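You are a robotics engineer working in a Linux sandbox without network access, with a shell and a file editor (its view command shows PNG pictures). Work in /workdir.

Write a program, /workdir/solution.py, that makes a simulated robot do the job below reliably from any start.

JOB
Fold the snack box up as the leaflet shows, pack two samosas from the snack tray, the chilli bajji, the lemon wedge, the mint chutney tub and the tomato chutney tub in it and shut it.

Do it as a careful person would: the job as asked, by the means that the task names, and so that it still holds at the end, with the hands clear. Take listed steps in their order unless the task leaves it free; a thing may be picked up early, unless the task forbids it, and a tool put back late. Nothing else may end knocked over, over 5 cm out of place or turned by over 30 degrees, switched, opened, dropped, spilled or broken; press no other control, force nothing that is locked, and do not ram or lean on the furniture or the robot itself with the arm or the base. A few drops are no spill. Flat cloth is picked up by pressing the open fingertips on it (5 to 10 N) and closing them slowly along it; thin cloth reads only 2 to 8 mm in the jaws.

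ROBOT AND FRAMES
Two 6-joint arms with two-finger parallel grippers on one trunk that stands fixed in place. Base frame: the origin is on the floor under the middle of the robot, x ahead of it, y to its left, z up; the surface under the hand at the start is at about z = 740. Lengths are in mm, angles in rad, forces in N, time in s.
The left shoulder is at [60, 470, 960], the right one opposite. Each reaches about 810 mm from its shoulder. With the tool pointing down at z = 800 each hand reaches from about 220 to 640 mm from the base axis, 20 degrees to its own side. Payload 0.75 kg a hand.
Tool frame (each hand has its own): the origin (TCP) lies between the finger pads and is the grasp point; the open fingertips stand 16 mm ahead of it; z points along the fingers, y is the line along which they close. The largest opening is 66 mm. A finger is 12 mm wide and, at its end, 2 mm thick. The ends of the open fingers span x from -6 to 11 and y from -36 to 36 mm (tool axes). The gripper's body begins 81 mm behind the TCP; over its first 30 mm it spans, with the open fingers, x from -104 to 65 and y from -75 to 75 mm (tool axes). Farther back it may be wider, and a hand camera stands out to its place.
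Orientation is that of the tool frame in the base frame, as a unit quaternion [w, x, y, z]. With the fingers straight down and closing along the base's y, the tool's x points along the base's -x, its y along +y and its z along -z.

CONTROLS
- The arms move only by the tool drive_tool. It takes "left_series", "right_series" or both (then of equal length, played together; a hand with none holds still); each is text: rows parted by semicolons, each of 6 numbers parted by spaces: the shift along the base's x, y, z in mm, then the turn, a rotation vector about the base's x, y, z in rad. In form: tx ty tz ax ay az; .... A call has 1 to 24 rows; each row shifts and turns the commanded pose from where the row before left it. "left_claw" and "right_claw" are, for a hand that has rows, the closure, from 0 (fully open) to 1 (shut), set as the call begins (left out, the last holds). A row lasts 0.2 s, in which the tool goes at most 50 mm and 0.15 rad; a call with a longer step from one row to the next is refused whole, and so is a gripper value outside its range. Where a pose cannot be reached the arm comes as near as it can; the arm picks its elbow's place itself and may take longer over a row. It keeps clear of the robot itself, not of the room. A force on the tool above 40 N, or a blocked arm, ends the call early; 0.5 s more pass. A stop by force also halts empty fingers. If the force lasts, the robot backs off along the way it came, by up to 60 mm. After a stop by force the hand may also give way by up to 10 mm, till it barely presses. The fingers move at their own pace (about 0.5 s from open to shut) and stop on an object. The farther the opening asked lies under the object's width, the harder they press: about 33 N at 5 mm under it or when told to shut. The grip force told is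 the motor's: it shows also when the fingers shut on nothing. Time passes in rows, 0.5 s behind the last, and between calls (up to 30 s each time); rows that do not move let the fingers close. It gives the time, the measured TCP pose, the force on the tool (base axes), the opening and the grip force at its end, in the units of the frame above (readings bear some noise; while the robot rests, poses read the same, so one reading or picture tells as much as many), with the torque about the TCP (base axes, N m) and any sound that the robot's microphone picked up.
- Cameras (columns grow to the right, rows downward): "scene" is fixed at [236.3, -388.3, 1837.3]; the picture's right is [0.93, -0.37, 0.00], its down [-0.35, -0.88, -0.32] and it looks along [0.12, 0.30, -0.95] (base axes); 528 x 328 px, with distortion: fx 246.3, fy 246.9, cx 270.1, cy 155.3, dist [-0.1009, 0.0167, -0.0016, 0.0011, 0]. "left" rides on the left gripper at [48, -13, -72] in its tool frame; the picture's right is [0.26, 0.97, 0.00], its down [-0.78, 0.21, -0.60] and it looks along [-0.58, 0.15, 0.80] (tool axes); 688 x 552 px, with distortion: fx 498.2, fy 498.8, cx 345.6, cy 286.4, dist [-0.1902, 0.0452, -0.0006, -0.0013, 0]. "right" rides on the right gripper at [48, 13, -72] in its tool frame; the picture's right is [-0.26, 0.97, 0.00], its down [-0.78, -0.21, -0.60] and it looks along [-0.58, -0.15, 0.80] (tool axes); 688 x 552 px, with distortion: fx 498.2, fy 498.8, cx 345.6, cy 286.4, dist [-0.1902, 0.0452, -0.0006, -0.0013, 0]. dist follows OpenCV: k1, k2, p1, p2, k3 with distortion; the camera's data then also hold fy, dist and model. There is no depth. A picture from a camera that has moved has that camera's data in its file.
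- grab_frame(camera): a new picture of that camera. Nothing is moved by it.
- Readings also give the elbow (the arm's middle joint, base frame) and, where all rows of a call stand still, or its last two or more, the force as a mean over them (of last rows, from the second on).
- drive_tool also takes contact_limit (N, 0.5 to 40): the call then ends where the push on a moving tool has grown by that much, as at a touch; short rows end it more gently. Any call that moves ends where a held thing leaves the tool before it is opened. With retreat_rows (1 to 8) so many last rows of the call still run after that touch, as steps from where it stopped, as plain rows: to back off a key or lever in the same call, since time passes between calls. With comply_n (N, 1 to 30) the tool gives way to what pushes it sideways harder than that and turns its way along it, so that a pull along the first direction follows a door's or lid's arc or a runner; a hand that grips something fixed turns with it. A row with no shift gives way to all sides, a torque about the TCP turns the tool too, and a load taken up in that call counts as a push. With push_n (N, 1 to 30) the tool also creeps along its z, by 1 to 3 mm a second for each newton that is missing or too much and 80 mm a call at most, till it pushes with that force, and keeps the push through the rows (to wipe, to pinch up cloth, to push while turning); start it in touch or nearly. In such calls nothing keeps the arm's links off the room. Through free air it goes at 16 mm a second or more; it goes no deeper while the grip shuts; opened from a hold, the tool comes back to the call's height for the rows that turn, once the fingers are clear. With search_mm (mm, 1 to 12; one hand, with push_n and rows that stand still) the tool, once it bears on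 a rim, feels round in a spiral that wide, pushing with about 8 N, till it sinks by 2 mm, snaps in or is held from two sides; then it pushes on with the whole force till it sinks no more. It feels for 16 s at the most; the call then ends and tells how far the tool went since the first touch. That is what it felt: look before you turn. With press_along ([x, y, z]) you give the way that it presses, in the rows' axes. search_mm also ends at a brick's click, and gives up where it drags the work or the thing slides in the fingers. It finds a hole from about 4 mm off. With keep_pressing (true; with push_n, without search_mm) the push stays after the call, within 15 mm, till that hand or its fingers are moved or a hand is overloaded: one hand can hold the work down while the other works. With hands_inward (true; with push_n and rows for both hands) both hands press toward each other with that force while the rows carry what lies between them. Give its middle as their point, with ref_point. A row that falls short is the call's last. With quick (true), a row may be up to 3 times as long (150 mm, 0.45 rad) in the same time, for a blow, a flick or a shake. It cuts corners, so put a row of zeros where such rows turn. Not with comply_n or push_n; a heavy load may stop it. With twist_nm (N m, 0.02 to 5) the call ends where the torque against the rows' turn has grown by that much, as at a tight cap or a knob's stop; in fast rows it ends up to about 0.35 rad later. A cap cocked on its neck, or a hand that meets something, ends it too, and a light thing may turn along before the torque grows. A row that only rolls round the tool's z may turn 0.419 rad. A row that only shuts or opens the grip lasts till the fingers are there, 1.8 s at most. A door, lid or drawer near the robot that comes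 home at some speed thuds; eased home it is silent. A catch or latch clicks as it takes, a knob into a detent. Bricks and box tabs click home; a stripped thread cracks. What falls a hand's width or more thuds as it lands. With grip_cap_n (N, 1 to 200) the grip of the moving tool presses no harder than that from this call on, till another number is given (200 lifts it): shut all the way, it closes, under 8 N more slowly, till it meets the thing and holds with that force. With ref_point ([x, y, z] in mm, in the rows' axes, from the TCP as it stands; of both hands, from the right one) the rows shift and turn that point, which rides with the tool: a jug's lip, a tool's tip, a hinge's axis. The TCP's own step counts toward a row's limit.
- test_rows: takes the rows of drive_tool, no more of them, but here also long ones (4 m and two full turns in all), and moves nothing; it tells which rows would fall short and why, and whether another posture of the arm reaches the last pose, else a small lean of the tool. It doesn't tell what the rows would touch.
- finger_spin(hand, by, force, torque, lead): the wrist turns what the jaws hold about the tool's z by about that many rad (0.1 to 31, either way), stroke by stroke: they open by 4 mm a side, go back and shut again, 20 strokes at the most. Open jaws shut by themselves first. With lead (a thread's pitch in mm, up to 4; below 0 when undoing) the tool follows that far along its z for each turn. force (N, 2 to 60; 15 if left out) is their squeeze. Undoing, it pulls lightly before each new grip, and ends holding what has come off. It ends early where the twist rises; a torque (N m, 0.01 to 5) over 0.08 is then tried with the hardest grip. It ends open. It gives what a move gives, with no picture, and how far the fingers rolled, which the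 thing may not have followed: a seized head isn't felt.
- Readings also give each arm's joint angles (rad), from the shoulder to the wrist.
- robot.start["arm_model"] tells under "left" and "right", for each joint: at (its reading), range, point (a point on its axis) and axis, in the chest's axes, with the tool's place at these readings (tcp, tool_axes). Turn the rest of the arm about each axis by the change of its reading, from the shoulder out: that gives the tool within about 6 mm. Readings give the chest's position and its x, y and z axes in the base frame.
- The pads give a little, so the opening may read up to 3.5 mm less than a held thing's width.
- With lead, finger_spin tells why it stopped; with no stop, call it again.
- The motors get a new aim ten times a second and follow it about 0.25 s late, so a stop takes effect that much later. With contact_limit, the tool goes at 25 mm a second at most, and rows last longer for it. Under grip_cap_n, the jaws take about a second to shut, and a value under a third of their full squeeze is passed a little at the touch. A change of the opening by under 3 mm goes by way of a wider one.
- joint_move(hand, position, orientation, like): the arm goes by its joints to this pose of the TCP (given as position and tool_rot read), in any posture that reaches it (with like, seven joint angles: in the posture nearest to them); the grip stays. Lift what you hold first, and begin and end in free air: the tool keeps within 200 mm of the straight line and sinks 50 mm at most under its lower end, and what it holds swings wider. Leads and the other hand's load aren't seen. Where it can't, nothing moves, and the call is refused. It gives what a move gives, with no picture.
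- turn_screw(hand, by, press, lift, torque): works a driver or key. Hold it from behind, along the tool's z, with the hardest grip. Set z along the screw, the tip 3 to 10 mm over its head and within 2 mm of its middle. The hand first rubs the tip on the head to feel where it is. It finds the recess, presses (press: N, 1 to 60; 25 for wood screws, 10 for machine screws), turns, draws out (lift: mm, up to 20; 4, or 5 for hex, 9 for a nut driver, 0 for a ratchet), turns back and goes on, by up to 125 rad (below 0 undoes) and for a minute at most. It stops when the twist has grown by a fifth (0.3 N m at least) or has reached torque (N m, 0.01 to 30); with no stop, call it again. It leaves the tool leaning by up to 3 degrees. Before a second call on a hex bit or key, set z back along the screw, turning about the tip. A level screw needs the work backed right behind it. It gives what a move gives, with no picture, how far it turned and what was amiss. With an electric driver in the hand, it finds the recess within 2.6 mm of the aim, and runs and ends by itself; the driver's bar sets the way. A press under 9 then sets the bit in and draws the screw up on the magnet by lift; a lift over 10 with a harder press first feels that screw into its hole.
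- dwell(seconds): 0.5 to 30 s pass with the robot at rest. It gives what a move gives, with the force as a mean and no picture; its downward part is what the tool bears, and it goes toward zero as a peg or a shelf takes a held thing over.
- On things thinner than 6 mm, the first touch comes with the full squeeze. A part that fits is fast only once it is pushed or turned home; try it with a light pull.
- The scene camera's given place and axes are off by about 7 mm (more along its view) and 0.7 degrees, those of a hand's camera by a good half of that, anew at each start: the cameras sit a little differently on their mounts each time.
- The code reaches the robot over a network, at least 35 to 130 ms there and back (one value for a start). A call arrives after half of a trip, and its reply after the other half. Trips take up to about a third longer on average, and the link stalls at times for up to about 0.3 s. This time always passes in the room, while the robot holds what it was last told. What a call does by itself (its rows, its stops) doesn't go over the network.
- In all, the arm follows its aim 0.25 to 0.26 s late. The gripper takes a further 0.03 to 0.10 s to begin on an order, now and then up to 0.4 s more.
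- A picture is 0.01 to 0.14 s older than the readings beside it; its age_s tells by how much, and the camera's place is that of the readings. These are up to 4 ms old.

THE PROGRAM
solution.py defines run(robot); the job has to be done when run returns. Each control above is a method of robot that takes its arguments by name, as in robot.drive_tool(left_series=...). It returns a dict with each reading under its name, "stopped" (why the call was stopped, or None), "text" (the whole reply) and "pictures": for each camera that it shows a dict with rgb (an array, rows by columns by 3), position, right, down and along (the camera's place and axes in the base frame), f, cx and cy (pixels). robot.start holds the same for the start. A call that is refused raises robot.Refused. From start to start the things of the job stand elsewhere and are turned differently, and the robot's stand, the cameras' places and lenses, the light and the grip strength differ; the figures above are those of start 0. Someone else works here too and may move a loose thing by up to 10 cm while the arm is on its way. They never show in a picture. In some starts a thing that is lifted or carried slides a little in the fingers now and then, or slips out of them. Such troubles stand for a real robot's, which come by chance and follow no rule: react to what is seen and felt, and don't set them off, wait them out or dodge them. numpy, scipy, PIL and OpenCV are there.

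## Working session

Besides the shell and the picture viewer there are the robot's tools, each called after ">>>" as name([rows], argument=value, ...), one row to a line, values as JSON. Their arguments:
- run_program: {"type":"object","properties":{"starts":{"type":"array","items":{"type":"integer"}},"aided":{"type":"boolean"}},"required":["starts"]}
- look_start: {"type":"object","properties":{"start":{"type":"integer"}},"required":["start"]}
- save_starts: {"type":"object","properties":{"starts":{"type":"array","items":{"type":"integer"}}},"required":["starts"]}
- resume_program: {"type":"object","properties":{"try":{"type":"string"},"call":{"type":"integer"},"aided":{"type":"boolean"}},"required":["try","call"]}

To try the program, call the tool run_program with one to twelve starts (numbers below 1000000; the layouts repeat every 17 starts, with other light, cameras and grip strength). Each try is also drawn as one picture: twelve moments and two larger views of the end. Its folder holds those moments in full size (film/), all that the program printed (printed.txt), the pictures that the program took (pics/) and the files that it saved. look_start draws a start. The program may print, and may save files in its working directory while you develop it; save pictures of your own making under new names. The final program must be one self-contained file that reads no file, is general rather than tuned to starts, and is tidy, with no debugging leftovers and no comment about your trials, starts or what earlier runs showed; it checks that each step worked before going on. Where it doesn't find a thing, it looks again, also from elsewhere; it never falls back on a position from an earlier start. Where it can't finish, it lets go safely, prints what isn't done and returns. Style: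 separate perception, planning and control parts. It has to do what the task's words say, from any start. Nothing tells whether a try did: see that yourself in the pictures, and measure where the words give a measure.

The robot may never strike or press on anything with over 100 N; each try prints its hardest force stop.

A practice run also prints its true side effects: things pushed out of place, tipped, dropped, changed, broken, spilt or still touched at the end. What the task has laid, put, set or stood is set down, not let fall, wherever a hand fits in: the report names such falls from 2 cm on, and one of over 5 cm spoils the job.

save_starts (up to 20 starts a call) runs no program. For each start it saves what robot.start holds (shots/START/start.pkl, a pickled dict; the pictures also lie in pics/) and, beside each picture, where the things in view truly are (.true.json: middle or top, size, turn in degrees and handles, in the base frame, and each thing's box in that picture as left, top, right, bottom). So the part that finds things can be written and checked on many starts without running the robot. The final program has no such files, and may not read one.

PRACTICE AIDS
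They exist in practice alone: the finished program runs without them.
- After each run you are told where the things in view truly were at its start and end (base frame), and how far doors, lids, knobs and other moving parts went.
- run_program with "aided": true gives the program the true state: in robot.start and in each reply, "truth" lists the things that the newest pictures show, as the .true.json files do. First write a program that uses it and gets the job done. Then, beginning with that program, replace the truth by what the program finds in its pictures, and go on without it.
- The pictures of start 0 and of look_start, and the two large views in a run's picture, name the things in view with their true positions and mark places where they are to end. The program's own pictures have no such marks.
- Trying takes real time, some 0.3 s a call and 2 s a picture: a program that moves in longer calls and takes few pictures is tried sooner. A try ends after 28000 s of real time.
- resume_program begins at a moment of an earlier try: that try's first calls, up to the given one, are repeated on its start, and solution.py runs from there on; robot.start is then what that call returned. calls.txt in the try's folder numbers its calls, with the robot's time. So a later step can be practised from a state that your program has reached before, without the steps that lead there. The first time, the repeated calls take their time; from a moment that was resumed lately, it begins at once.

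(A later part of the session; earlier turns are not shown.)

```bash
cd /workdir; cat dev/lg.sh; grep -n "STEP" runs/066_start24/dbg.txt | tail -3; bash dev/lg.sh 066_start24 515 610 260 | cut -c1-260 | head -70
```

```text
#!/bin/bash
# lg.sh run_start fromCall toCall [width]
awk -v a=$2 -v b=$3 '{n=substr($1,2)+0} n>=a && n<=b' /workdir/runs/$1*/dbg.txt | grep -v -e "stops so far" -e "best look" -e " things " -e "best hold" | cut -c1-${4:-170}
291:[479] ==== STEP 15 pack a mint chutney tub wall 1850 cpu 40
302:[496] ==== STEP 16 pack a tomato chutney tub wall 1895 cpu 42
313:[515] ==== STEP 17 shut the lid wall 1949 cpu 43
[515] look r 46/49 at 386 17 88 err -3.5 -0.1 -0.1 b=31 lid=7 | 
[515] ==== STEP 17 shut the lid wall 1949 cpu 43
[518] look l 85/91 at 387 16 88 err -3.9 -0.8 -0.1  | 
[519] best swing the lid room 34 cost 0.00
[519] best tuck the flap in room 40 cost 0.00
[519] best take hold of the box room 6 cost 0.19
[522] pinch l [40. 97. 31.] lag [-0.1  0.3  0.5] ex [2. 1. 1.] w 1.9 sq 33
[526] swung r [-30.   2. 138.] lag [-0.  -1.7  2.7] ex [-0.  0. -0.] w 65.8 sq 0
[531] nested r [-80.  -1.  54.] lag [-0.5  0.6 -3.4] ex [ 3. -2. -7.] w 58.3 sq 1
[534] look l 51/56 at 387 14 88 err -3.1 -1.2 -0.3 b=89 lid=68 flap=52 | b=86 lid=72 flap=42
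[536] tuck l [ 95.  -1. 115.] lag [0.1 0.8 0.4] ex [1. 1. 1.] w 0.0 sq 22
[536] nest r [-81.   1.  48.] lag [ 0.8 -0.6  2.3] ex [-1.  0. -2.] w 58.6 sq 1
[537] tuck l [ 90.  -0. 104.] lag [ 3.1  0.4 -2.7] ex [ 1.  2. -1.] w 0.0 sq 22
[537] nest r [-79.   2.  49.] lag [-1.2 -2.1  0.8] ex [ 2. -1. -2.] w 58.1 sq 0
[538] tuck l [87. -0. 88.] lag [ 1.6  0.  -2.1] ex [-4. -1. -3.] w 0.0 sq 23
[538] nest r [-76.   5.  48.] lag [-3.5 -4.6  0.4] ex [ 2. -1. -1.] w 58.5 sq 1
[539] tuck l [83. -0. 73.] lag [ 0.8  0.2 -1.3] ex [-4.  0. -2.] w 0.0 sq 23
[539] nest r [-76.   5.  46.] lag [-3.4 -5.   0. ] ex [ 4. -0. -3.] w 58.4 sq 1
[540] tuck l [83. -0. 67.] lag [ 2.2  0.5 -4.3] ex [-4.  1. -4.] w 0.0 sq 23
[540] nest r [-75.   5.  44.] lag [-4.  -4.9 -0.5] ex [ 2.  0. -5.] w 58.1 sq 1
[541] tuck l [85. -2. 63.] lag [ 2.6  1.9 -7.1] ex [-6. -0. -7.] w 0.0 sq 22
[541] nest r [-74.   5.  46.] lag [-4.8 -4.7 -4.1] ex [  5.  -1. -11.] w 57.9 sq 0
[544]    force left [-9. 13. 36.]
[545]    force left [-9. 10. 35.]
[545] pressed l [62. -9. 86.] lag [  8.4   9.  -33.5] ex [ -8.  -6. -30.] w 0.0 sq 22
[546]    force left [-8. 11. 35.]
[547]    force left [-8. 10. 36.]
[552] look l 81/96 at 389 54 88 err -5.9 -1.4 0.1 f=88 b=87 lid=80 flap=88 wing+=90 | flap=88 top=95 lid=82 inner=84 Rwing=96
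[553] TROUBLE the lid stands at only 80 degrees
[560] look l 59/68 at 389 56 88 err -4.4 -2.1 0.4 fear-=91 | Rside=90 Lwing=93
[560] look r 57/58 at 389 56 88 err -4.4 -2.1 0.4  | 
[562] look l 50/59 at 389 56 88 err -4.3 -2.1 0.3 lid=82 | 
[563] best swing the lid room 34 cost 0.00
[563] best tuck the flap in room 40 cost 0.00
[565]    ! stopped in row 9 (left hand): the force on the tool passed its limit at 40 N (the readings are from after the stop); the commanded pose is now the mea
[567] TROUBLE an arm was held up (stopped in row 9 (left hand): the force on the tool passed its limit at 40 N (the readings are from after the stop); the commanded pose is now the measured one)
[577] look l 66/77 at 398 46 88 err -3.7 -1.4 0.3 wing+=82 wing-=93 | 
[577] look r 55/55 at 398 46 88 err -3.7 -1.4 0.3  | 
[579] look l 52/62 at 398 46 88 err -3.8 -1.6 0.3  | 
[580] best swing the lid room 36 cost 0.00
[580] best tuck the flap in room 40 cost 0.00
[582]    ! stopped in row 9 (left hand): the force on the tool passed its limit at 40 N (the readings are from after the stop); the commanded pose is now the mea
[584] TROUBLE an arm was held up (stopped in row 9 (left hand): the force on the tool passed its limit at 40 N (the readings are from after the stop); the commanded pose is now the measured one)
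[594] look l 79/88 at 405 37 88 err -3.4 -2.0 -0.0  | 
[594] look r 56/56 at 405 37 88 err -3.4 -2.0 -0.0  | 
[596] look l 53/62 at 405 37 88 err -3.5 -2.0 -0.1  | 
[597] best swing the lid room 37 cost 0.00
[597] best tuck the flap in room 40 cost 0.00
[599]    force left [-9.  9. 37.]
[600]    force left [-9.  9. 36.]
[600] pressed l [61. -8. 87.] lag [  9.2   7.5 -35.1] ex [ -8.  -7. -32.] w 0.0 sq 26
[601]    force left [-8.  9. 36.]
[602]    force left [-9.  8. 36.]
[607] look l 77/99 at 408 72 87 err -8.4 -2.0 -0.3 top=5 inner=182 b=91 lid=76 wing+=90 wing-=90 | 
[608] TROUBLE the lid stands at only 76 degrees
[608] GAVE UP the lid stands at only 76 degrees
```

```bash
cd /workdir; ls runs/066_start24 runs/066_start24/film; ls runs/066_start24/pics | tail -14; cat dev/sh.py; grep -h -e "pressed" -e "tuck l" runs/066_start{25,31,32,21,26,18,27,28}/dbg.txt | awk '/pressed/{print prev; print} {prev=$0}' | cut -c1-150
```

```text
runs/066_start24:
002.jpg
015.jpg
015_.jpg
015__.jpg
015___.jpg
015____.jpg
015_____.jpg
015______.jpg
015_______.jpg
016.jpg
017.jpg
020.jpg
023.jpg
026.jpg
029.jpg
032.jpg
034.jpg
036.jpg
052.jpg
052_.jpg
068.jpg
068_.jpg
072.jpg
090.jpg
102.jpg
107.jpg
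119.jpg
124.jpg
143.jpg
159.jpg
162.jpg
165.jpg
183.jpg
188.jpg
232.jpg
257.jpg
257_.jpg
261.jpg
280.jpg
296.jpg
299.jpg
302.jpg
322.jpg
327.jpg
339.jpg
359.jpg
372.jpg
394.jpg
408.jpg
411.jpg
427.jpg
429.jpg
446.jpg
448.jpg
462.jpg
464.jpg
479.jpg
482.jpg
496.jpg
498.jpg
515.jpg
518.jpg
534.jpg
552.jpg
560.jpg
560_.jpg
562.jpg
577.jpg
577_.jpg
579.jpg
594.jpg
594_.jpg
596.jpg
607.jpg
calls.txt
dbg.txt
film
film.png
pics
printed.txt
s00.pkl
s01.pkl
s02.pkl
s03.pkl
s04.pkl
s05.pkl
s06.pkl
s07.pkl
s08.pkl
s09.pkl
s10.pkl
s11.pkl
s12.pkl
s13.pkl
s14.pkl
s15.pkl
s16.pkl
s17.pkl
solution.py

runs/066_start24/film:
00_0s.png
01_44s.png
02_86s.png
03_159s.png
04_255s.png
05_394s.png
06_544s.png
07_751s.png
08_934s.png
09_1152s.png
10_1349s.png
11_1511s.png
636_right.json
636_right.png
639_left.json
639_left.png
648_scene.json
648_scene.png
650_left.json
650_left.png
653_right.json
653_right.png
656_left.json
656_left.png
667_left.json
667_left.png
import sys,glob,cv2,numpy as np,os
# sh.py [run] cols scale names...
a=sys.argv[1:]
d=sorted(glob.glob('/workdir/runs/*'))[-1]
if not a[0].isdigit(): d=glob.glob('/workdir/runs/'+a.pop(0)[1:]+'*')[0]
cols=int(a[0]); sc=float(a[1]); ims=[]
for n in a[2:]:
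    for f in sorted(glob.glob(d+'/'+n+('' if '.' in n else '.jpg'))):
        i=cv2.resize(cv2.imread(f),None,fx=sc,fy=sc,interpolation=cv2.INTER_AREA if sc<1 else cv2.INTER_CUBIC); cv2.putText(i,os.path.basename(f)[:-4],(4,16),0,.55,(0,255,255),1,cv2.LINE_AA); ims.append(i)
H=max(i.shape[0] for i in ims);W=max(i.shape[1] for i in ims); S=np.zeros((H*-(-len(ims)//cols),W*cols,3),np.uint8)
for k,i in enumerate(ims): S[k//cols*H:k//cols*H+i.shape[0],k%cols*W:k%cols*W+i.shape[1]]=i
cv2.imwrite('/workdir/v/a.png',S); print(S.shape)
[592] tuck l [83.  4. 56.] lag [ 4.6 -3.7 -0.6] ex [-3.  0. -2.] w 0.1 sq 26
[596] pressed l [71.  5. 47.] lag [-0.6 -4.7  5.3] ex [ 1.  1. -2.] w 0.1 sq 26
[544] tuck l [85.  1. 56.] lag [ 2.2 -1.5 -0.7] ex [-5. -1. -2.] w 0.0 sq 20
[548] pressed l [72.  3. 47.] lag [-2.2 -2.5  4.6] ex [ 1.  1. -1.] w 0.0 sq 20
[504] tuck l [85.  2. 55.] lag [ 2.6 -2.1  0.5] ex [-1.  2. -1.] w 0.1 sq 24
[508] pressed l [72.  4. 47.] lag [-1.8 -3.6  5.1] ex [ 3.  1. -1.] w 0.1 sq 25
[505] tuck l [84.  2. 57.] lag [ 3.4 -1.6 -0.9] ex [-2.  1. -0.] w 0.0 sq 26
[509] pressed l [72.  3. 47.] lag [-2.2 -3.2  4.7] ex [ 1.  1. -0.] w 0.0 sq 25
[616] tuck l [84.  2. 56.] lag [ 3.3 -1.7 -0.5] ex [-1.  2. -1.] w 0.0 sq 20
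[620] pressed l [72.  3. 48.] lag [-1.7 -2.9  3.6] ex [ 0.  0. -0.] w 0.0 sq 21
[523] tuck l [87.  1. 55.] lag [ 1.2 -1.4  1.1] ex [-4.  0. -1.] w 0.0 sq 16
[527] pressed l [73.  3. 47.] lag [-2.6 -3.2  5.3] ex [ 1.  1. -1.] w 0.0 sq 16
[504] tuck l [85. -0. 59.] lag [ 2.4  0.3 -3.4] ex [-4.  0. -4.] w 0.0 sq 26
[529] pressed l [61. -7. 86.] lag [  9.    7.1 -33.7] ex [ -9.  -8. -32.] w 0.1 sq 24
[583] tuck l [87. -2. 61.] lag [ 1.   2.4 -5.5] ex [-7. -1. -6.] w 0.0 sq 21
[587] pressed l [62. -9. 85.] lag [  8.2   8.9 -33.2] ex [ -9.  -6. -28.] w 0.0 sq 21
```

```bash
cd /workdir; python - <<'E'
import cv2,numpy as np,glob
ims=[]
for r,c in (('24',534),('24',552),('27',0),('28',0)):
    pass
def pics(r): return sorted(glob.glob(f'runs/066_start{r}/pics/*.png'))
for r in ('24','27','28','25'): print(r,[p.split('/')[-1] for p in pics(r)[-16:]])
E
grep -e "STEP 17" -e "look" runs/066_start27/dbg.txt | tail -22 | cut -c1-140; grep -e "STEP 17" -e "look" runs/066_start28/dbg.txt | tail -16 | cut -c1-140;  python dev/sh.py r066_start24 2 1 518 534 552 560
```

```text
24 ['576_left.png', '593_left.png', '611_left.png', '614_scene.png', '616_left.png', '619_right.png', '622_left.png', '631_scene.png', '633_left.png', '636_right.png', '639_left.png', '648_scene.png', '650_left.png', '653_right.png', '656_left.png', '667_left.png']
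27 ['533_right.png', '536_left.png', '553_left.png', '574_scene.png', '576_left.png', '579_right.png', '582_left.png', '593_left.png', '596_scene.png', '598_left.png', '601_right.png', '604_left.png', '613_scene.png', '615_left.png', '618_right.png', '621_left.png']
28 ['614_right.png', '617_left.png', '634_left.png', '653_left.png', '655_scene.png', '657_left.png', '660_right.png', '663_left.png', '672_scene.png', '674_left.png', '677_right.png', '680_left.png', '689_scene.png', '691_left.png', '694_right.png', '697_left.png']
25 ['523_right.png', '526_left.png', '541_left.png', '543_left.png', '556_left.png', '558_left.png', '573_left.png', '575_left.png', '589_left.png', '592_right.png', '608_right.png', '610_right.png', '624_right.png', '627_left.png', '644_left.png', '663_left.png']
[494] best look at the work room 15 cost 0.00
[497] look l 60/74 at 362 20 83 err 0.9 2.8 -0.9 b=90 lid=66 flap=53 | b=88 lid=69 flap=42
[517] best look at the work room 15 cost 0.00
[520] best look at the work room 15 cost 0.00
[523] look l 77/81 at 369 14 83 err 0.4 2.5 -0.1 inner=88 b=87 lid=81 flap=90 | flap=88 b=86 lid=82 Rside=90
[523] look r 65/67 at 369 14 83 err 0.4 2.5 -0.1  | 
[523] best look at the work room 15 cost 0.00
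[525] look l 45/53 at 369 14 83 err 0.2 2.5 -0.2  | 
[534] best look at the work room 15 cost 0.00
[536] look l 54/96 at 375 43 82 err -9.9 2.4 0.3 b=98 lid=69 flap=87 bear+=90 wing+=90 bear-=89 wing-=90 | Rwing=96 Lwing=97
[538] best look at the work room 15 cost 0.00
[541] best look at the work room 15 cost 0.00
[544] look l 80/85 at 376 53 83 err 0.3 2.1 0.6 f=88 b=87 lid=81 wing+=85 | 
[544] look r 49/50 at 376 53 83 err 0.3 2.1 0.6  | 
[544] best look at the work room 15 cost 0.00
[546] look l 46/53 at 376 53 83 err 0.1 2.1 0.5  | 
[555] best look at the work room 15 cost 0.00
[558] best look at the work room 15 cost 0.00
[561] look l 80/83 at 382 46 82 err 0.5 2.2 0.1 bear+=85 side-=88 | 
[561] look r 59/61 at 382 46 82 err 0.5 2.2 0.1  | 
[561] best look at the work room 15 cost 0.00
[563] look l 46/52 at 382 46 82 err 0.3 2.2 0.0 top=83 inner=90 | 
[602] look l 77/83 at 395 50 89 err -4.3 1.5 -0.3 f=88 lid=81 bear+=84 bear-=84 wing-=79 | b=86
[602] look r 74/76 at 395 50 89 err -4.3 1.5 -0.3  | 
[602] best look at the work room 15 cost 0.00
[604] look l 47/54 at 395 50 89 err -4.4 1.4 -0.3  | 
[613] best look at the work room 15 cost 0.00
[616] best look at the work room 15 cost 0.00
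[619] look l 80/84 at 399 45 89 err -4.7 1.4 -0.1 top=33 inner=77 fear+=107 | 
[619] look r 59/62 at 399 45 89 err -4.7 1.4 -0.1  | 
[619] best look at the work room 15 cost 0.00
[621] look l 45/54 at 399 44 89 err -5.0 1.1 -0.1 top=39 inner=71 | 
[630] best look at the work room 15 cost 0.00
[633] best look at the work room 15 cost 0.00
[636] look l 74/77 at 405 38 89 err -4.4 1.3 -0.1 top=36 inner=74 bear+=82 | 
[636] look r 59/62 at 405 38 89 err -4.4 1.3 -0.1  | 
[636] best look at the work room 15 cost 0.00
[638] look l 49/55 at 405 38 89 err -4.6 1.0 -0.1 top=38 inner=72 | 
(1104, 1376, 3)
```

View /workdir/v/a.png

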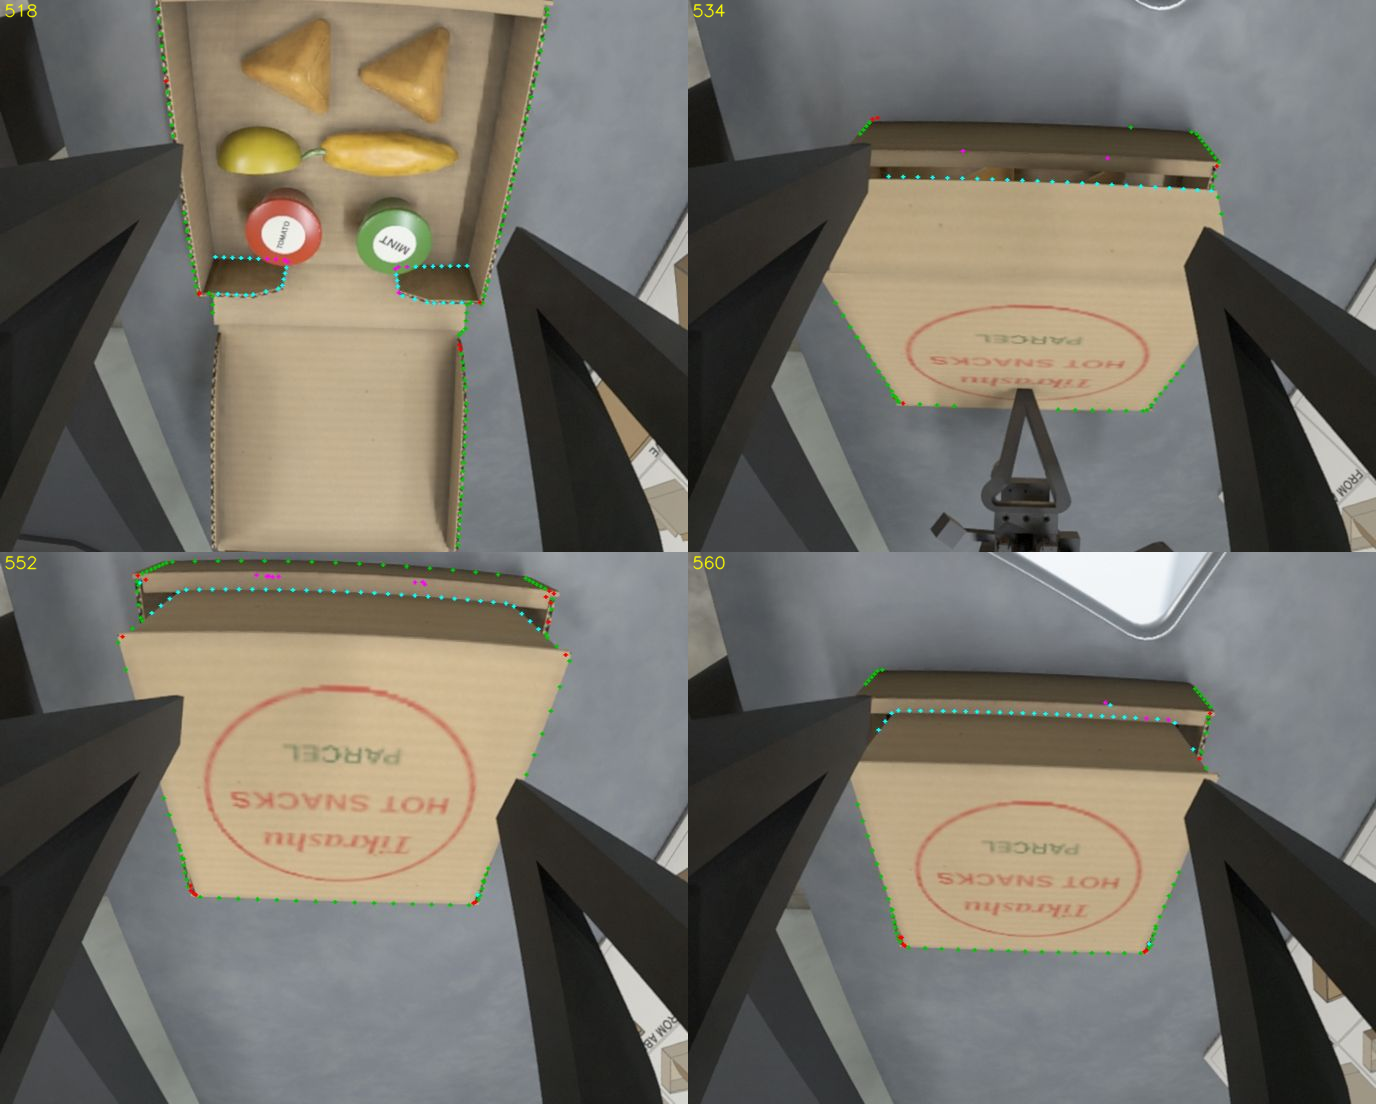

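```bash
cd /workdir; grep -n -A48 "^HALF" src/a_geometry.py | head -110
```

```text
253:HALF = 96.6                     # from the middle of the floor to its creases
254-WALL = 48.2
255-
256-
257-class Panel:
258-    """A flat piece of the blank; its outline begins and ends at its crease."""
259-
260-    def __init__(self, parent, outline, creased=()):
261-        self.parent = parent
262-        self.outline = np.array(outline, float)
263-        self.creased = creased          # outline segments that carry another panel
264-        a, b = self.outline[0], self.outline[-1]
265-        self.pivot = np.r_[(a + b) / 2, CARD / 2]
266-        along = np.r_[unit(b - a), 0]
267-        out = np.cross(EZ, along)
268-        self.out = out * np.sign(out[:2] @ (self.outline.mean(0) - a))
269-        self.axis = np.cross(self.out, EZ)
270-
271-
272-def _both_halves(half):
273-    return list(half) + [(x, -y) for x, y in reversed(half)]
274-
275-
276-def _blank():
277-    panels = {
278-        "floor": Panel(None, _both_halves([(-HALF, HALF), (HALF, HALF)]), (0, 1, 2)),
279-        "front": Panel("floor", _both_halves([(HALF, HALF), (144.6, HALF)]), (1,)),
280-        "top": Panel("front", _both_halves([(144.6, 94), (151.5, 94)]), (1,)),
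281-        "inner": Panel("top", _both_halves([(151.5, 94), (195.4, 91.1), (195.4, 69),
282-                                            (198.3, 67.5), (198.3, 36.5), (195.4, 35)])),
283-        "back": Panel("floor", _both_halves([(-HALF, HALF), (-144.8, HALF)]), (1,)),
284-        "lid": Panel("back", _both_halves([(-144.8, 92.1), (-327.9, 92.1)]), (0, 1, 2)),
285-        "flap": Panel("lid", _both_halves([(-327.9, 87), (-366.9, 75.4)])),
286-    }
287-    for sign, s in (("+", 1), ("-", -1)):
288-        def mirrored(points):
289-            return [(x, s * y) for x, y in points]
290-        panels["side" + sign] = Panel("floor", mirrored(
291-            [(93.3, HALF), (93.3, 144.9), (-93.3, 144.9), (-93.3, HALF)]), (0, 2))
292-        panels["front ear" + sign] = Panel("side" + sign, mirrored(
293-            [(93.3, 98.5), (151.2, 98.5), (151.2, 133), (131.3, 142.9), (93.3, 142.9)]))
294-        panels["back ear" + sign] = Panel("side" + sign, mirrored(
295-            [(-93.3, 99), (-150.3, 99), (-150.3, 132.8), (-130, 142.9), (-93.3, 142.9)]))
296-        panels["wing" + sign] = Panel("lid", mirrored(
297-            [(-151.5, 92.1), (-153.2, 98.2), (-158.8, 107.3), (-168, 116), (-180, 123.6),
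298-             (-195.3, 132), (-305.7, 132), (-321.1, 92.1)]))
299-    return panels
300-
301-
```

```bash
cd /workdir; cat dev/lib.py | head -150; cat dev/q2.py | head -30
```

```text
import glob,pickle,json,sys,os,time,traceback
for _f in sorted(glob.glob('/workdir/src/[a-z]_*.py')): exec(compile(open(_f).read(),_f,'exec'))
np.set_printoptions(precision=1,suppress=True,linewidth=200)
def overlay(view,sg=None,things=(),world=None):
    im=(255*(view.rgb/255.)**0.7).astype(np.uint8).copy(); e=sg and sg.edges
    if e is not None:
        for p,a,c,cl in zip(e['uv'],sg.agree,e['on_card'],e['clear']):
            if cl: cv2.circle(im,tuple(np.round(p*16).astype(int)),24 if view.camera!='scene' else 6,((0,255,255) if a else (255,0,255)) if c else ((0,200,0) if a else (255,0,0)),-1,cv2.LINE_AA,4)
    for t in things:
        uv=view.lens.pixels(apply(inverse(world.camera(view))@t.pose,t.kind.points)).astype(np.int32); cv2.polylines(im,[cv2.convexHull(uv)],True,(0,0,255),1,cv2.LINE_AA); cv2.putText(im,t.name[:3],tuple(uv.mean(0).astype(int)),0,.5,(0,0,255),1)
    return im
def sheet(ims,cols,path='/workdir/v/a.png',scale=1):
    ims=[cv2.resize(i,None,fx=scale,fy=scale,interpolation=cv2.INTER_AREA) if scale!=1 else i for i in ims]
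    H=max(i.shape[0] for i in ims);W=max(i.shape[1] for i in ims); S=np.zeros((H*-(-len(ims)//cols),W*cols,3),np.uint8)
    for k,i in enumerate(ims): S[k//cols*H:k//cols*H+i.shape[0],k%cols*W:k%cols*W+i.shape[1]]=i
    cv2.imwrite(path,S[:,:,::-1])
SHORT=lambda n:n.replace('snack box ','').replace('right ','R').replace('left ','L').replace(' wall','').replace(' ','').replace('front','f').replace('back','b').replace('lidw','w').replace('lidf','f').replace('walltop','top')
class Proxy:
    "logs calls; keeps the newest truth"
    def __init__(s,robot,n=0): s.r=robot; s.start=robot.start; s.Refused=robot.Refused; s.n=n; s.truth={}; s.f=open('dbg.txt','w'); s.last=robot.start; s.take(robot.start); s.t0=time.time()
    def take(s,r):
        t=r.get('truth'); t=t['things'] if isinstance(t,dict) else (t or []); s.fresh=[]
        for k in t:
            n=k['name']; n=n+'2' if n in s.fresh else n
            s.truth[n]=k; s.fresh.append(n)
    def __getattr__(s,m):
        if m.startswith('__'): raise AttributeError(m)
        def f(**kw):
            r=getattr(s.r,m)(**kw); s.n+=1; s.take(r)
            if 't' in r: s.last=r
            for h in HANDS:
                if h+'_contact_force' in r and np.linalg.norm(r[h+'_contact_force'])>33: s.log('   force',h,np.round(r[h+'_contact_force']))
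            for l in r['text'].split('\n'):
                if l and not l.startswith(('left_','right_','t:','chest','taken','stops so far')) and 'allow' not in l: s.log('   !',l[:150])
            return r
        return f
    def log(s,*a): print('[%d]'%s.n,*a,file=s.f,flush=True)
    def state(s,job):
        "truth of the creases that changed since last told"
        told=s.__dict__.setdefault('told',{}); out=[]
        for n in s.fresh:
            if 'now' in s.truth[n] and abs(s.truth[n]['now']-told.get(n,0))>1.2: told[n]=s.truth[n]['now']; out.append('%s=%.0f'%(SHORT(n),told[n]))
        b=s.truth.get('snack box')
        if b and 'snack box' in s.fresh and b.get('tilt'): out.append('tilt %s'%b['tilt'])
        return ' '.join(out)
def truebox(px):
    b=px.truth['snack box']; return on_table(*b['centre'][:2],rad(b['yaw']-90))
def save(name,im): cv2.imwrite(name+'.jpg',im[:,:,::-1],[cv2.IMWRITE_JPEG_QUALITY,80])
def setup(job,px,snaps=True):
    global trace
    said={}
    def trace(tag,o=None,*more):
        w=job.world; name='%03d'%px.n
        if tag=='look':
            sg=more[0]; d=''
            while os.path.exists(name+'.jpg'): name+='_'
            save(name,overlay(o,sg))
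            if 'snack box' in px.fresh:
                if not hasattr(job,'offset') or px.n<16: job.offset=w.box()@inverse(truebox(px))
                E=inverse(job.offset@truebox(px))@w.box(); d='err %.1f %.1f %.1f'%(*E[:2,3],np.degrees(yaw_of(E)))
            ch={n:a for n,a in w.angles().items() if abs(a-said.get(n,0))>.03}; said.update(ch)
            px.log(tag,o.camera[0],'%d/%d'%(sg._count(None,True),sg.sought()),'at %.0f %.0f %.0f'%(*w.x[:2],np.degrees(w.x[2])),d,' '.join('%s=%.0f'%(SHORT(n),np.degrees(a)) for n,a in ch.items()),'|',px.state(job))
        elif tag=='things':
            save(name,overlay(o,None,more[0],w)); px.log(tag,o.camera[0],', '.join('%s %.0f %.0f m%.1f%s'%(t.name[:3],*t.place()[:2],t.misfit,'' if t.whole==1 else '/%.1f'%t.whole) for t in more[0]))
        elif isinstance(o,Arm):
            Bi=inverse(w.box()); p=apply(Bi@o.pose(),TIP); px.log(tag,o.hand[0],p.round(0),'lag',(Bi[:3,:3]@o.lag()).round(1),'ex',(Bi[:3,:3]@o.exerted()).round(0),'w',o.opening,'sq %.0f'%o.squeeze)
            if more and snaps: v=o.look(); save('%03d'%px.n,overlay(v)); px.log('snap |',px.state(job))
        else: px.log(tag,o,*more)
def jdump(name,job):
    extra={k:v for k,v in job.__dict__.items() if k not in('robot','world','rig','arms','plan','left','right')}
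    pl=job.plan; pickle.dump((job.robot.n,job.world.__dict__,{h:{k:v for k,v in a.__dict__.items() if k not in('rig','world')} for h,a in job.arms.items()},extra,(pl.leaflet,pl.tray,[(t.name,t.pose) for t in pl.things],job.rig.clicks)),open(name+'.pkl','wb'))
def jload(path,robot):
    n,wd,ad,extra,(lf,tr,th,cl)=pickle.load(open(path,'rb')); px=Proxy(robot,n); w=World.__new__(World); w.__dict__=wd; wd.setdefault('locked',set())
    rig=Rig.__new__(Rig); rig.robot=px; rig.world=w; rig.arms={}; rig.clicks=cl
    for h in ad: a=rig.arms[h]=Arm.__new__(Arm); a.__dict__=dict(ad[h],rig=rig,world=w)
    job=Job.__new__(Job); job.robot=px; job.world=w; job.rig=rig; job.arms=rig.arms; job.left,job.right=rig.arms['left'],rig.arms['right']; job.plan=pl=PackPlanner(rig)
    pl.leaflet,pl.tray,pl.things=lf,tr,[Thing(*t) for t in th]; job.__dict__.update(extra)
    return job,px
def drive(robot,resume=None,last=99,snaps=True,tries=None,halt=False):
    "resume=(run number, step index): goes on with that step"
    global TRIES
    if tries: TRIES=tries
    if resume: job,px=jload(glob.glob('/workdir/runs/%s*/s%02d.pkl'%resume)[0],robot)
    else: px=Proxy(robot); job=Job(px)
    setup(job,px,snaps); steps=job.steps()
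    try:
        for i in range(resume[1] if resume else 0,min(last+1,len(steps))):
            jdump('s%02d'%i,job); px.log('==== STEP',i,steps[i][0],'wall %.0f cpu %.0f'%(time.time()-px.t0,time.process_time()))
            if halt: steps[i][1](); job.states=[{}]; continue
            t=job.attempt(steps[i][1])
            if t is not None: px.log('GAVE UP',t); return
        jdump('s%02d'%(i+1),job); job.stand_clear(); px.log('==== END wall %.0f cpu %.0f'%(time.time()-px.t0,time.process_time()))
    except Exception: px.log('CRASH',traceback.format_exc()[-700:])
def pic(path):
    p=json.load(open(path[:-4]+'.json')); p['rgb']=cv2.imread(path)[:,:,::-1].copy(); return p
def view_of(path,opening=66):
    p=pic(path); cam=os.path.basename(path)[:-4].split('_')[1]
    if cam=='scene': return View(cam,p)
    return View(cam,p,joints_for(cam,given_camera_pose(p)@inverse(nominal_mount(cam))),opening)
def things(k):
    out={}
    for cam in ('left','right','scene'):
        t=json.load(open('/workdir/shots/%d/pics/000_%s.true.json'%(k,cam)))['things']; seen=[]
        for a in t:
            n=a['name']; n=n+'2' if n in seen else n; seen.append(n); out[n]=a
    return out
def pic_at(run,call):
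    d=glob.glob('/workdir/runs/'+run)[0]; calls=[int(l.split()[0]) for l in open(d+'/calls.txt') if 'grab_frame' in l]
    ps=sorted(p for p in glob.glob(d+'/pics/*.png') if not os.path.basename(p).startswith('000')); return ps[calls[-len(ps):].index(call)]
exec(open('/workdir/dev/lib.py').read())
class R: start={}; Refused=KeyError
os.chdir('/tmp')
import copy
def test(run,step,call,states):
    job,px=jload('/workdir/runs/%s/s%02d.pkl'%(run,step),R()); v=view_of(pic_at(run,call)); out=[]
    for st in states:
        w=copy.deepcopy(job.world); w.jostle(); t=time.time(); sg=w.see_box(v,[st]); t=time.time()-t
        out.append('%s: %d/%d s%d m%d'%('/'.join('%.0f'%np.degrees(w.angle(n)) for n in st),sg._count(None,True),sg.sought(),sg.support(),w._misplaced(v)/60))
    print(run,call,' | '.join(out),'%.2fs'%t)
S=[{'side+':rad(a)} for a in (15,40,62,85)]
test('060_start12',3,89,S); test('060_start12',3,106,S); test('060_start12',3,109,S)
F=front_states((0,0,0),(20,1,1),(50,10,3),(50,56,14))
test('060_start12',6,220,F); test('060_start12',6,224,F); test('060_start12',6,227,F)
G=front_states((50,56,14),(53,55,35),(53,55,60),(90,79,100))
test('060_start12',6,233,G); test('060_start12',7,319,G); test('060_start5',7,253,G);test('060_start5',7,264,G); test('060_start5',7,267,G); test('060_start6',7,254,G); test('060_start13',7,266,G);test('060_start13',7,277,G);test('060_start13',7,280,G)
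```

```bash
cd /workdir; for r in 25 31 32 27 28; do echo == $r; awk '/STEP 17/{p=1} p' runs/066_start$r/dbg.txt | grep -e tuck\ l -e nest\  -e "lid=" -e stopped | head -16 | cut -c1-120 | grep -v "^\[[0-9]*\] look l.*  |  *$" | awk 'NR==1 || NR>=6'; done
```

```text
== 25
[585] look l 69/78 at 391 45 79 err -3.8 2.6 -0.1 b=90 lid=67 | b=90 Lbear=90 lid=67 flap=42
[589] tuck l [87.  4. 87.] lag [ 1.9 -3.7 -0.5] ex [-4. -2. -4.] w 0.1 sq 26
[589] nest r [-78.   6.  47.] lag [-1.5 -5.6  1.1] ex [-0.  0. -2.] w 58.2 sq 0
[590] tuck l [81.  3. 72.] lag [ 3.1 -2.9 -0.4] ex [-4. -0. -2.] w 0.1 sq 26
[590] nest r [-77.   5.  45.] lag [-1.8 -5.4  1. ] ex [-1.  1. -2.] w 58.4 sq 1
[591] tuck l [82.  3. 62.] lag [ 3.  -3.2  0.3] ex [-4. -1. -2.] w 0.1 sq 26
[591] nest r [-77.   5.  43.] lag [-1.8 -5.5  0.7] ex [-0.  1. -4.] w 58.1 sq 1
[592] tuck l [83.  4. 56.] lag [ 4.6 -3.7 -0.6] ex [-3.  0. -2.] w 0.1 sq 26
[592] nest r [-77.   5.  42.] lag [-1.9 -5.5 -0.5] ex [ 2. -0. -8.] w 58.2 sq 0
[603] look l 90/98 at 390 44 79 err -3.9 2.5 -0.2 top=91 inner=85 lid=91 flap=87 wing+=90 wing-=90 | flap=85 lid=94 Rwin
== 31
[537] look l 70/76 at 395 8 86 err -0.7 1.9 -0.2 top=89 b=90 lid=67 | b=88 lid=69 Lbear=90 Rbear=89 flap=41
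[541] tuck l [87.  2. 87.] lag [ 2.1 -1.6 -0.8] ex [-5. -2. -3.] w 0.0 sq 20
[541] nest r [-77.   3.  48.] lag [-2.4 -2.5 -0.2] ex [ 4. -1. -3.] w 58.2 sq 1
[542] tuck l [82.  1. 73.] lag [ 2.1 -1.5 -0.9] ex [-4. -0. -3.] w 0.0 sq 21
[542] nest r [-76.   2.  46.] lag [-2.7 -2.1 -0.4] ex [ 5. -0. -5.] w 58.3 sq 1
[543] tuck l [84.  1. 63.] lag [ 1.7 -1.4 -0.2] ex [-6. -1. -2.] w 0.0 sq 20
[543] nest r [-75.   2.  45.] lag [-3.6 -2.1 -1. ] ex [ 5. -1. -6.] w 58.2 sq 0
[544] tuck l [85.  1. 56.] lag [ 2.2 -1.5 -0.7] ex [-5. -1. -2.] w 0.0 sq 20
[544] nest r [-75.   2.  44.] lag [-4.3 -2.3 -2.2] ex [ 3.  0. -8.] w 58.3 sq 0
[555] look l 84/102 at 394 8 86 err -1.5 2.2 -0.2 inner=86 lid=91 flap=87 wing+=90 wing-=90 | flap=86 lid=94 Rwing=98
== 32
[497] look l 67/73 at 392 30 96 err -3.9 0.2 -0.6 b=90 lid=64 flap=53 | b=87 Lbear=90 lid=67 flap=41
[501] tuck l [87.  1. 87.] lag [ 1.7 -1.3 -0.9] ex [-2.  0. -2.] w 0.1 sq 24
[501] nest r [-77.   3.  48.] lag [-2.3 -3.4 -0.1] ex [ 3.  0. -3.] w 58.2 sq 1
[502] tuck l [83.  2. 72.] lag [ 0.9 -1.7 -0.1] ex [-4.  0. -1.] w 0.1 sq 24
[502] nest r [-77.   3.  45.] lag [-2.5 -3.2  0.6] ex [ 4.  1. -4.] w 58.3 sq 1
[503] tuck l [84.  2. 61.] lag [ 1.3 -1.7  1.1] ex [-2.  1. -1.] w 0.1 sq 24
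[503] nest r [-76.   3.  43.] lag [-3.3 -3.4  0.5] ex [ 4.  1. -6.] w 58.3 sq 1
[504] tuck l [85.  2. 55.] lag [ 2.6 -2.1  0.5] ex [-1.  2. -1.] w 0.1 sq 24
[504] nest r [-75.   4.  43.] lag [-3.9 -3.5 -0.9] ex [ 4.  0. -9.] w 58.3 sq 0
[515] look l 76/87 at 391 30 96 err -4.5 1.2 -0.3 lid=86 flap=90 wing+=90 wing-=90 | flap=86 lid=94
== 27
[497] look l 60/74 at 362 20 83 err 0.9 2.8 -0.9 b=90 lid=66 flap=53 | b=88 lid=69 flap=42
[501] tuck l [87.  2. 87.] lag [ 2.2 -2.  -0.5] ex [-3. -1. -2.] w 0.0 sq 26
[501] nest r [-79.   5.  47.] lag [-1.  -5.1  1. ] ex [ 2. -0. -3.] w 58.3 sq 0
[502] tuck l [82.  2. 72.] lag [ 1.7 -1.6  0.5] ex [-2.  1. -1.] w 0.0 sq 25
[502] nest r [-77.   5.  45.] lag [-1.7 -5.4  1. ] ex [ 3.  0. -4.] w 57.9 sq 0
[503] tuck l [83.  1. 64.] lag [ 2.3 -1.5 -1.3] ex [-3.  1. -2.] w 0.0 sq 26
[503] nest r [-77.   5.  44.] lag [-2.1 -5.2  0.1] ex [ 3.  0. -6.] w 58.0 sq 0
[504] tuck l [85. -0. 59.] lag [ 2.4  0.3 -3.4] ex [-4.  0. -4.] w 0.0 sq 26
[504] nest r [-75.   5.  45.] lag [-3.9 -5.1 -2.8] ex [ 5. -1. -9.] w 57.9 sq 1
[507]    ! stopped in row 5 (left hand): the force on the tool passed its limit at 42 N (the readings are from after the
[509] TROUBLE an arm was held up (stopped in row 5 (left hand): the force on the tool passed its limit at 42 N (the read
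[523] look l 77/81 at 369 14 83 err 0.4 2.5 -0.1 inner=88 b=87 lid=81 flap=90 | flap=88 b=86 lid=82 Rside=90
== 28
[576] look l 53/56 at 395 5 88 err -3.8 1.1 -0.3 b=90 lid=66 flap=52 | b=89 Lbear=90 lid=68 flap=42
[580] tuck l [88.  0. 87.] lag [ 1.4 -0.2 -0.9] ex [-2.  1. -1.] w 0.0 sq 21
[580] nest r [-78.   4.  47.] lag [-1.9 -3.6  1.1] ex [ 1.  1. -2.] w 58.3 sq 1
[581] tuck l [84.  0. 73.] lag [ 0.5 -0.1 -0.8] ex [-4.  1. -3.] w 0.0 sq 21
[581] nest r [-77.   3.  45.] lag [-2.5 -3.4  1.2] ex [ 2.  2. -2.] w 58.4 sq 1
[582] tuck l [84. -1. 67.] lag [ 1.2  0.6 -4.8] ex [-6. -1. -6.] w 0.0 sq 21
[582] nest r [-77.   3.  44.] lag [-2.2 -3.2 -0.5] ex [ 6. -1. -7.] w 57.9 sq 0
[583] tuck l [87. -2. 61.] lag [ 1.   2.4 -5.5] ex [-7. -1. -6.] w 0.0 sq 21
[583] nest r [-74.   3.  45.] lag [-4.3 -3.1 -3.6] ex [  5.  -1. -10.] w 58.2 sq 1
[594] look l 49/66 at 395 48 89 err -6.1 1.5 -0.4 b=88 lid=80 flap=88 wing+=90 wing-=90 | flap=88 top=94 lid=82 inner=85
[602] look l 77/83 at 395 50 89 err -4.3 1.5 -0.3 f=88 lid=81 bear+=84 bear-=84 wing-=79 | b=86
[607]    ! stopped in row 9 (left hand): the force on the tool passed its limit at 40 N (the readings are from after the
```

```bash
cd /workdir; cat src/c_control.py
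```

```text
# ======================================================================================
# Control
# ======================================================================================

STIFFNESS = vec(76, 265, 227, 33, 60, 10.4)          # of the joints, N m per rad
SAG = rad([0, 0.168, 0.205, 0.8, 0.765, 0])         # per N m of the arm's weight
PLAY = rad([0.29, 0.093, 0.4, 0.1, 0.05, 0.2])      # how far a joint trails its aim by friction
PLAY_UNDER_LOAD = rad([0, 0.092, 0, 0, 0, 0])       # and how that grows, per N m
ROW_TIME, MOST_ROWS = 0.2, 24


def joint_loads(hand, q, push):
    """Torques on the joints from the arm's weight, and from exerting push at the fingertips."""
    T, points, axes = arm_chain(hand, q)
    top, elbow, wrist = points[1:4]
    masses = [(0.79, top + (elbow - top) * 0.62, 2), (0.32, elbow + (wrist - elbow) * 0.35, 3),
              (0.41, elbow + (wrist - elbow) * 0.83, 4), (0.715, wrist + T[:3, 2] * 99, 6)]
    weight = np.zeros(6)
    for mass, centre, joints in masses:
        weight[:joints] -= 9.81e-3 * mass * np.cross(axes, centre - points)[:joints, 2]
    return weight, -(np.cross(apply(T, TIP) - points, push) * axes).sum(1) / 1000


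def aim_for(hand, q, push, trend=0.0):
    """The pose that the motors must aim at for the joints to be at q with this push."""
    weight, load = joint_loads(hand, q, push)
    play = PLAY + PLAY_UNDER_LOAD * abs(weight + load)
    return forward(hand, q - SAG * weight - load / STIFFNESS + trend * play)


class Arm:
    """Leads one soft arm along true poses, making up for its joints' sag, friction and errors."""

    def __init__(self, rig, hand):
        self.rig, self.world, self.hand = rig, rig.world, hand
        self.read(rig.robot.start)
        self.start_afresh()

    def start_afresh(self):
        self.goal = self.q.copy()                   # where the joints should be
        self.aim = forward(self.hand, self.q)       # what the motors were last told
        self.push = np.zeros(3)                     # force that the fingertips should exert
        self.trend = np.zeros(6)                    # the way each joint last went
        self.trust = 0                              # how often the aim has been checked

    def take_up(self, q, push):
        """Give the motors a known aim; tells whether that went through without another stop."""
        self.row(q, push)
        x, y, z, w = Rotation.from_matrix(self.aim[:3, :3]).as_quat()
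        try:
            reply = self.rig.robot.joint_move(hand=self.hand, position=self.aim[:3, 3].tolist(),
                                              orientation=[w, x, y, z], like=np.insert(q, 2, 0).tolist())
        except self.rig.robot.Refused:
            self.start_afresh()
            return True
        self.rig.note(reply)
        return not reply["stopped"]

    def read(self, reply):
        hand = self.hand
        w, x, y, z = reply[hand + "_tool_rot"]
        angles = np.delete(np.array(reply[hand + "_joint angles"], float), 2)
        T = frame(Rotation.from_quat([x, y, z, w]).as_matrix(), reply[hand + "_position"])
        q = joints_for(hand, T)
        self.q = angles if q is None or abs(q - angles).max() > 0.2 else q
        self.opening = float(reply[hand + "_gripper_width"])
        self.squeeze = float(reply[hand + "_grip_force"])

    def pose(self):
        return self.world.tool(self.hand, self.q)

    def target(self):
        return self.world.tool(self.hand, self.goal)

    def tip(self):
        return apply(self.pose(), TIP)

    def lag(self):
        """How far the fingertips are from where they should be."""
        return apply(self.target(), TIP) - self.tip()

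    def exerted(self):
        """The force that the fingertips exert, reckoned from how far the joints trail."""
        J = np.array([joint_loads(self.hand, self.q, e)[1] / STIFFNESS for e in np.eye(3)]).T
        return self.push + np.linalg.lstsq(J, self.q - self.goal, rcond=None)[0]

    def through(self, stations, speed=200, push=None, claw=None):
        """A move through joint readings; push is a force, or one for each station."""
        pushes = np.broadcast_to(np.zeros(3) if push is None else push, (len(stations), 3))
        states, cost = [np.r_[self.goal, self.push]], [0.0]
        T = forward(self.hand, self.goal)
        for state in np.c_[np.array(stations), pushes]:
            first = states[-1]
            for u in np.linspace(0, 1, int(abs(state - first)[:6].max() / 0.03) + 2)[1:]:
                states.append(first + (state - first) * u)
                change = states[-1] - states[-2]
                before, T = T, forward(self.hand, states[-1][:6])
                shift, turn = step_between(before, T)
                cost.append(cost[-1] + 1e-6 + max(
                    np.linalg.norm(shift) / (speed * ROW_TIME),
                    np.linalg.norm(turn) / min(0.12, 0.03 + speed * 0.0008),
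                    abs(change[:6]).max() / 0.16, np.linalg.norm(change[6:]) / 3.0))
        return Move(self, np.array(states), np.array(cost), claw, speed > 45)

    def along(self, poses, speed=50, push=None, claw=None):
        """A move through true poses in straight lines."""
        stations, pushes = [], []
        wanted = np.broadcast_to(np.zeros(3) if push is None else push, (len(poses), 3))
        before, first = self.target(), self.push
        for T, last in zip(poses, wanted):
            shift, turn = step_between(before, T)
            count = int(max(np.linalg.norm(shift) / 12, np.linalg.norm(turn) / 0.08)) + 1
            for u in np.linspace(0, 1, count + 1)[1:]:
                stations.append(self.world.readings_for(self.hand, blend(before, T, u)))
                pushes.append(first + (last - first) * u)
            before, first = T, last
        if any(q is None for q in stations):
            raise Trouble("a pose is out of the %s arm's reach" % self.hand)
        return self.through(stations, speed, np.array(pushes), claw)

    def row(self, q, push):
        """The row that brings the joints to q with this push."""
        weight, load = joint_loads(self.hand, q, push)
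        before = joint_loads(self.hand, self.goal, self.push)[1]
        play = PLAY + PLAY_UNDER_LOAD * abs(weight + load)
        change = q - self.goal - (load - before) / STIFFNESS
        self.trend = np.clip(self.trend + change / (0.1 * play), -1, 1)
        aim = aim_for(self.hand, q, push, self.trend)
        row = np.concatenate(step_between(self.aim, aim))
        self.aim, self.goal, self.push = aim, q, push
        return " ".join("%.5f" % v for v in row)

    def follow(self, poses, speed=50, push=None, claw=None, **options):
        return self.rig.play(self.along(poses, speed, push, claw), **options)

    def grip(self, opening, **options):
        return self.rig.play(self.through([self.goal], push=self.push, claw=opening), **options)

    def learn(self):
        """In free air, whatever keeps the tool off its goal is an error in the aim on record."""
        gain = max(1 / (1 + self.trust), 0.4)
        shift, turn = step_between(forward(self.hand, self.goal), forward(self.hand, self.q))
        self.aim = frame(rot(gain * turn) @ self.aim[:3, :3], self.aim[:3, 3] + gain * shift)
        self.goal = self.goal + gain * (self.q - self.goal)
        self.trust += 1

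    def settle(self, T, within=1.0, tries=3):
        """Bring the tool to a pose in free air."""
        for _ in range(tries):
            self.learn()
            if np.linalg.norm(self.tip() - apply(T, TIP)) < within:
                break
            self.follow([T], 40)

    def look(self):
        picture = self.rig.robot.grab_frame(camera=self.hand)["pictures"][self.hand]
        q = joints_for(self.hand, given_camera_pose(picture) @ inverse(nominal_mount(self.hand)))
        return View(self.hand, picture, self.q if q is None else q, self.opening)


class Move:
    """Joint goals and pushes of one arm, with the number of rows that each may be reached in."""

    def __init__(self, arm, states, cost, claw, brisk):
        self.arm, self.states, self.cost, self.claw, self.brisk = arm, states, cost, claw, brisk

    def row(self, share):
        state = np.array([np.interp(share * self.cost[-1], self.cost, c) for c in self.states.T])
        return self.arm.row(state[:6], state[6:])

    def rest(self):
        """The states that are left of the move from where the arm stands."""
        return self.states[abs(self.states[:, :6] - self.arm.q).max(1).argmin():]


class Rig:
    """Both arms."""

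    def __init__(self, robot, world):
        self.robot, self.world = robot, world
        self.arms = {hand: Arm(self, hand) for hand in HANDS}
        self.clicks = 0                 # how many have been heard

    def note(self, reply):
        for arm in self.arms.values():
            arm.read(reply)
        self.clicks += sum(line.count("click") for line in reply["text"].split("\n") if "heard" in line)

    def wait(self, seconds):
        self.note(self.robot.dwell(seconds=seconds))

    def recover(self, pushes):
        """After a stop the motors of both arms aim at wherever these then were.  The arms that
        were moving stay where they are, with these pushes; the other one goes on as before."""
        wanted = [(arm, arm.goal, arm.push) for arm in self.arms.values() if arm not in pushes]
        wanted += [(arm, arm.q, push) for arm, push in pushes.items()]
        for _ in range(4):
            if all(arm.take_up(q, push) for arm, q, push in wanted):
                return
        for arm in self.arms.values():
            arm.start_afresh()

    def play(self, *moves, slips=3, **options):
        """Play moves together; brisk ones begin and end softly.

        They go on after so many stops for something that slips out of the jaws.
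        """
        count = int(np.ceil(max(move.cost[-1] for move in moves)))
        marks = np.arange(1.0, count + 1)
        if count > 1 and any(move.brisk for move in moves):
            marks = np.r_[0.35, marks[:-1], count - vec(0.45, 0.15, 0)]
        for move in moves:
            if move.claw is not None:
                options[move.arm.hand + "_claw"] = float(np.clip(1 - move.claw / OPEN, 0, 1))
        for chunk in np.array_split(marks / count, -(-len(marks) // MOST_ROWS)):
            series = {move.arm.hand + "_series": ";".join(move.row(share) for share in chunk)
                      for move in moves}
            reply = self.robot.drive_tool(**series, **options)
            self.note(reply)
            if reply["stopped"] or "short by" in reply["text"]:
                rests = {move: move.rest() for move in moves}
                goes_on = "left the tool" in reply["text"] and slips > 0
                self.recover({move.arm: rest[0, 6:] * goes_on for move, rest in rests.items()})
                if goes_on:
                    return self.play(*(move.arm.through(rest[:, :6], 45, rest[:, 6:], move.claw)
                                       for move, rest in rests.items()), slips=slips - 1, **options)
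                raise Trouble("an arm was held up (%s)" % (reply["stopped"] or "out of reach"))
```

```bash
cd /workdir; for r in 23 30; do grep " things " runs/066_start$r/dbg.txt | head -9 | cut -c1-200; echo; done; awk '/STEP 17/{p=1} p' runs/066_start33/dbg.txt | head -8 | cut -c1-150;  grep -n "^def \|^class \|^[A-Z_]* = " src/b_perception.py
```

```text
[15] ==== STEP 1 find the things to pack wall 42 cpu 3
[16] things l sam 380 363 m0.6, sam 319 403 m0.6, lem 480 333 m0.7, chi 482 390 m0.8
[17] things r tom 377 -385 m0.7
[20] things l chi 482 390 m0.7, lem 480 332 m0.7, sam 380 362 m0.4/0.8
[23] things r tom 377 -386 m0.8
[26] things l 
[29] things r 
[32] things l sam 380 362 m0.4, lem 479 332 m0.5, sam 319 402 m0.6, chi 482 390 m0.7
[35] things r tom 377 -386 m0.9

[15] ==== STEP 1 find the things to pack wall 38 cpu 3
[16] things l lem 386 345 m0.6, sam 559 344 m1.2, sam 487 357 m1.3
[17] things r min 568 -439 m0.9, tom 425 -487 m1.1
[20] things l sam 487 357 m0.4, lem 386 344 m1.1, sam 560 343 m1.2
[23] things r min 568 -440 m0.9, tom 425 -487 m1.0
[26] things l sam 558 345 m0.8
[29] things r min 568 -439 m0.8
[32] things l sam 487 358 m0.4, sam 558 345 m0.8, lem 385 345 m0.9
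[35] things r min 568 -438 m0.8, tom 425 -486 m0.9

[493] ==== STEP 17 shut the lid wall 2003 cpu 34
[494] best look at the work room 15 cost 0.00
[496] look l 99/108 at 376 19 89 err -2.6 0.4 0.2 top=-79 inner=155 wing-=96 | 
[497] best swing the lid room 36 cost 0.00
[497] best tuck the flap in room 40 cost 0.00
[497] TROUBLE found no way to take hold of the box
[498] best look at the work room 15 cost 0.00
[501] best look at the work room 15 cost 0.00
7:class View:
24:def sample(image, pixels, order=1):
28:def strongest_steps(response, count):
39:def nominal_mount(hand):
47:def finger_edges(opening):
64:def outline_samples(spacing):
85:class World:
435:class Sighting:
461:def find_box(world, view, yaws):
483:COMPASS = _ring(1, 0, 24)[:, :2]
486:def plan_view(world, view, image, height, cell, middle=(500, 0), size=(900, 1500)):
495:def best_match(evidence, X, Y, yaws, draw, half):
507:def pattern_axes(yaw, half, cell):
513:def find_leaflet(world, views):
530:def find_tray(world, views, food):
549:def things_coloured(red, yellow):
560:def colour_patches(view):
578:def fit_thing(name, C, rays, hidden):
611:def find_things(world, view):
```

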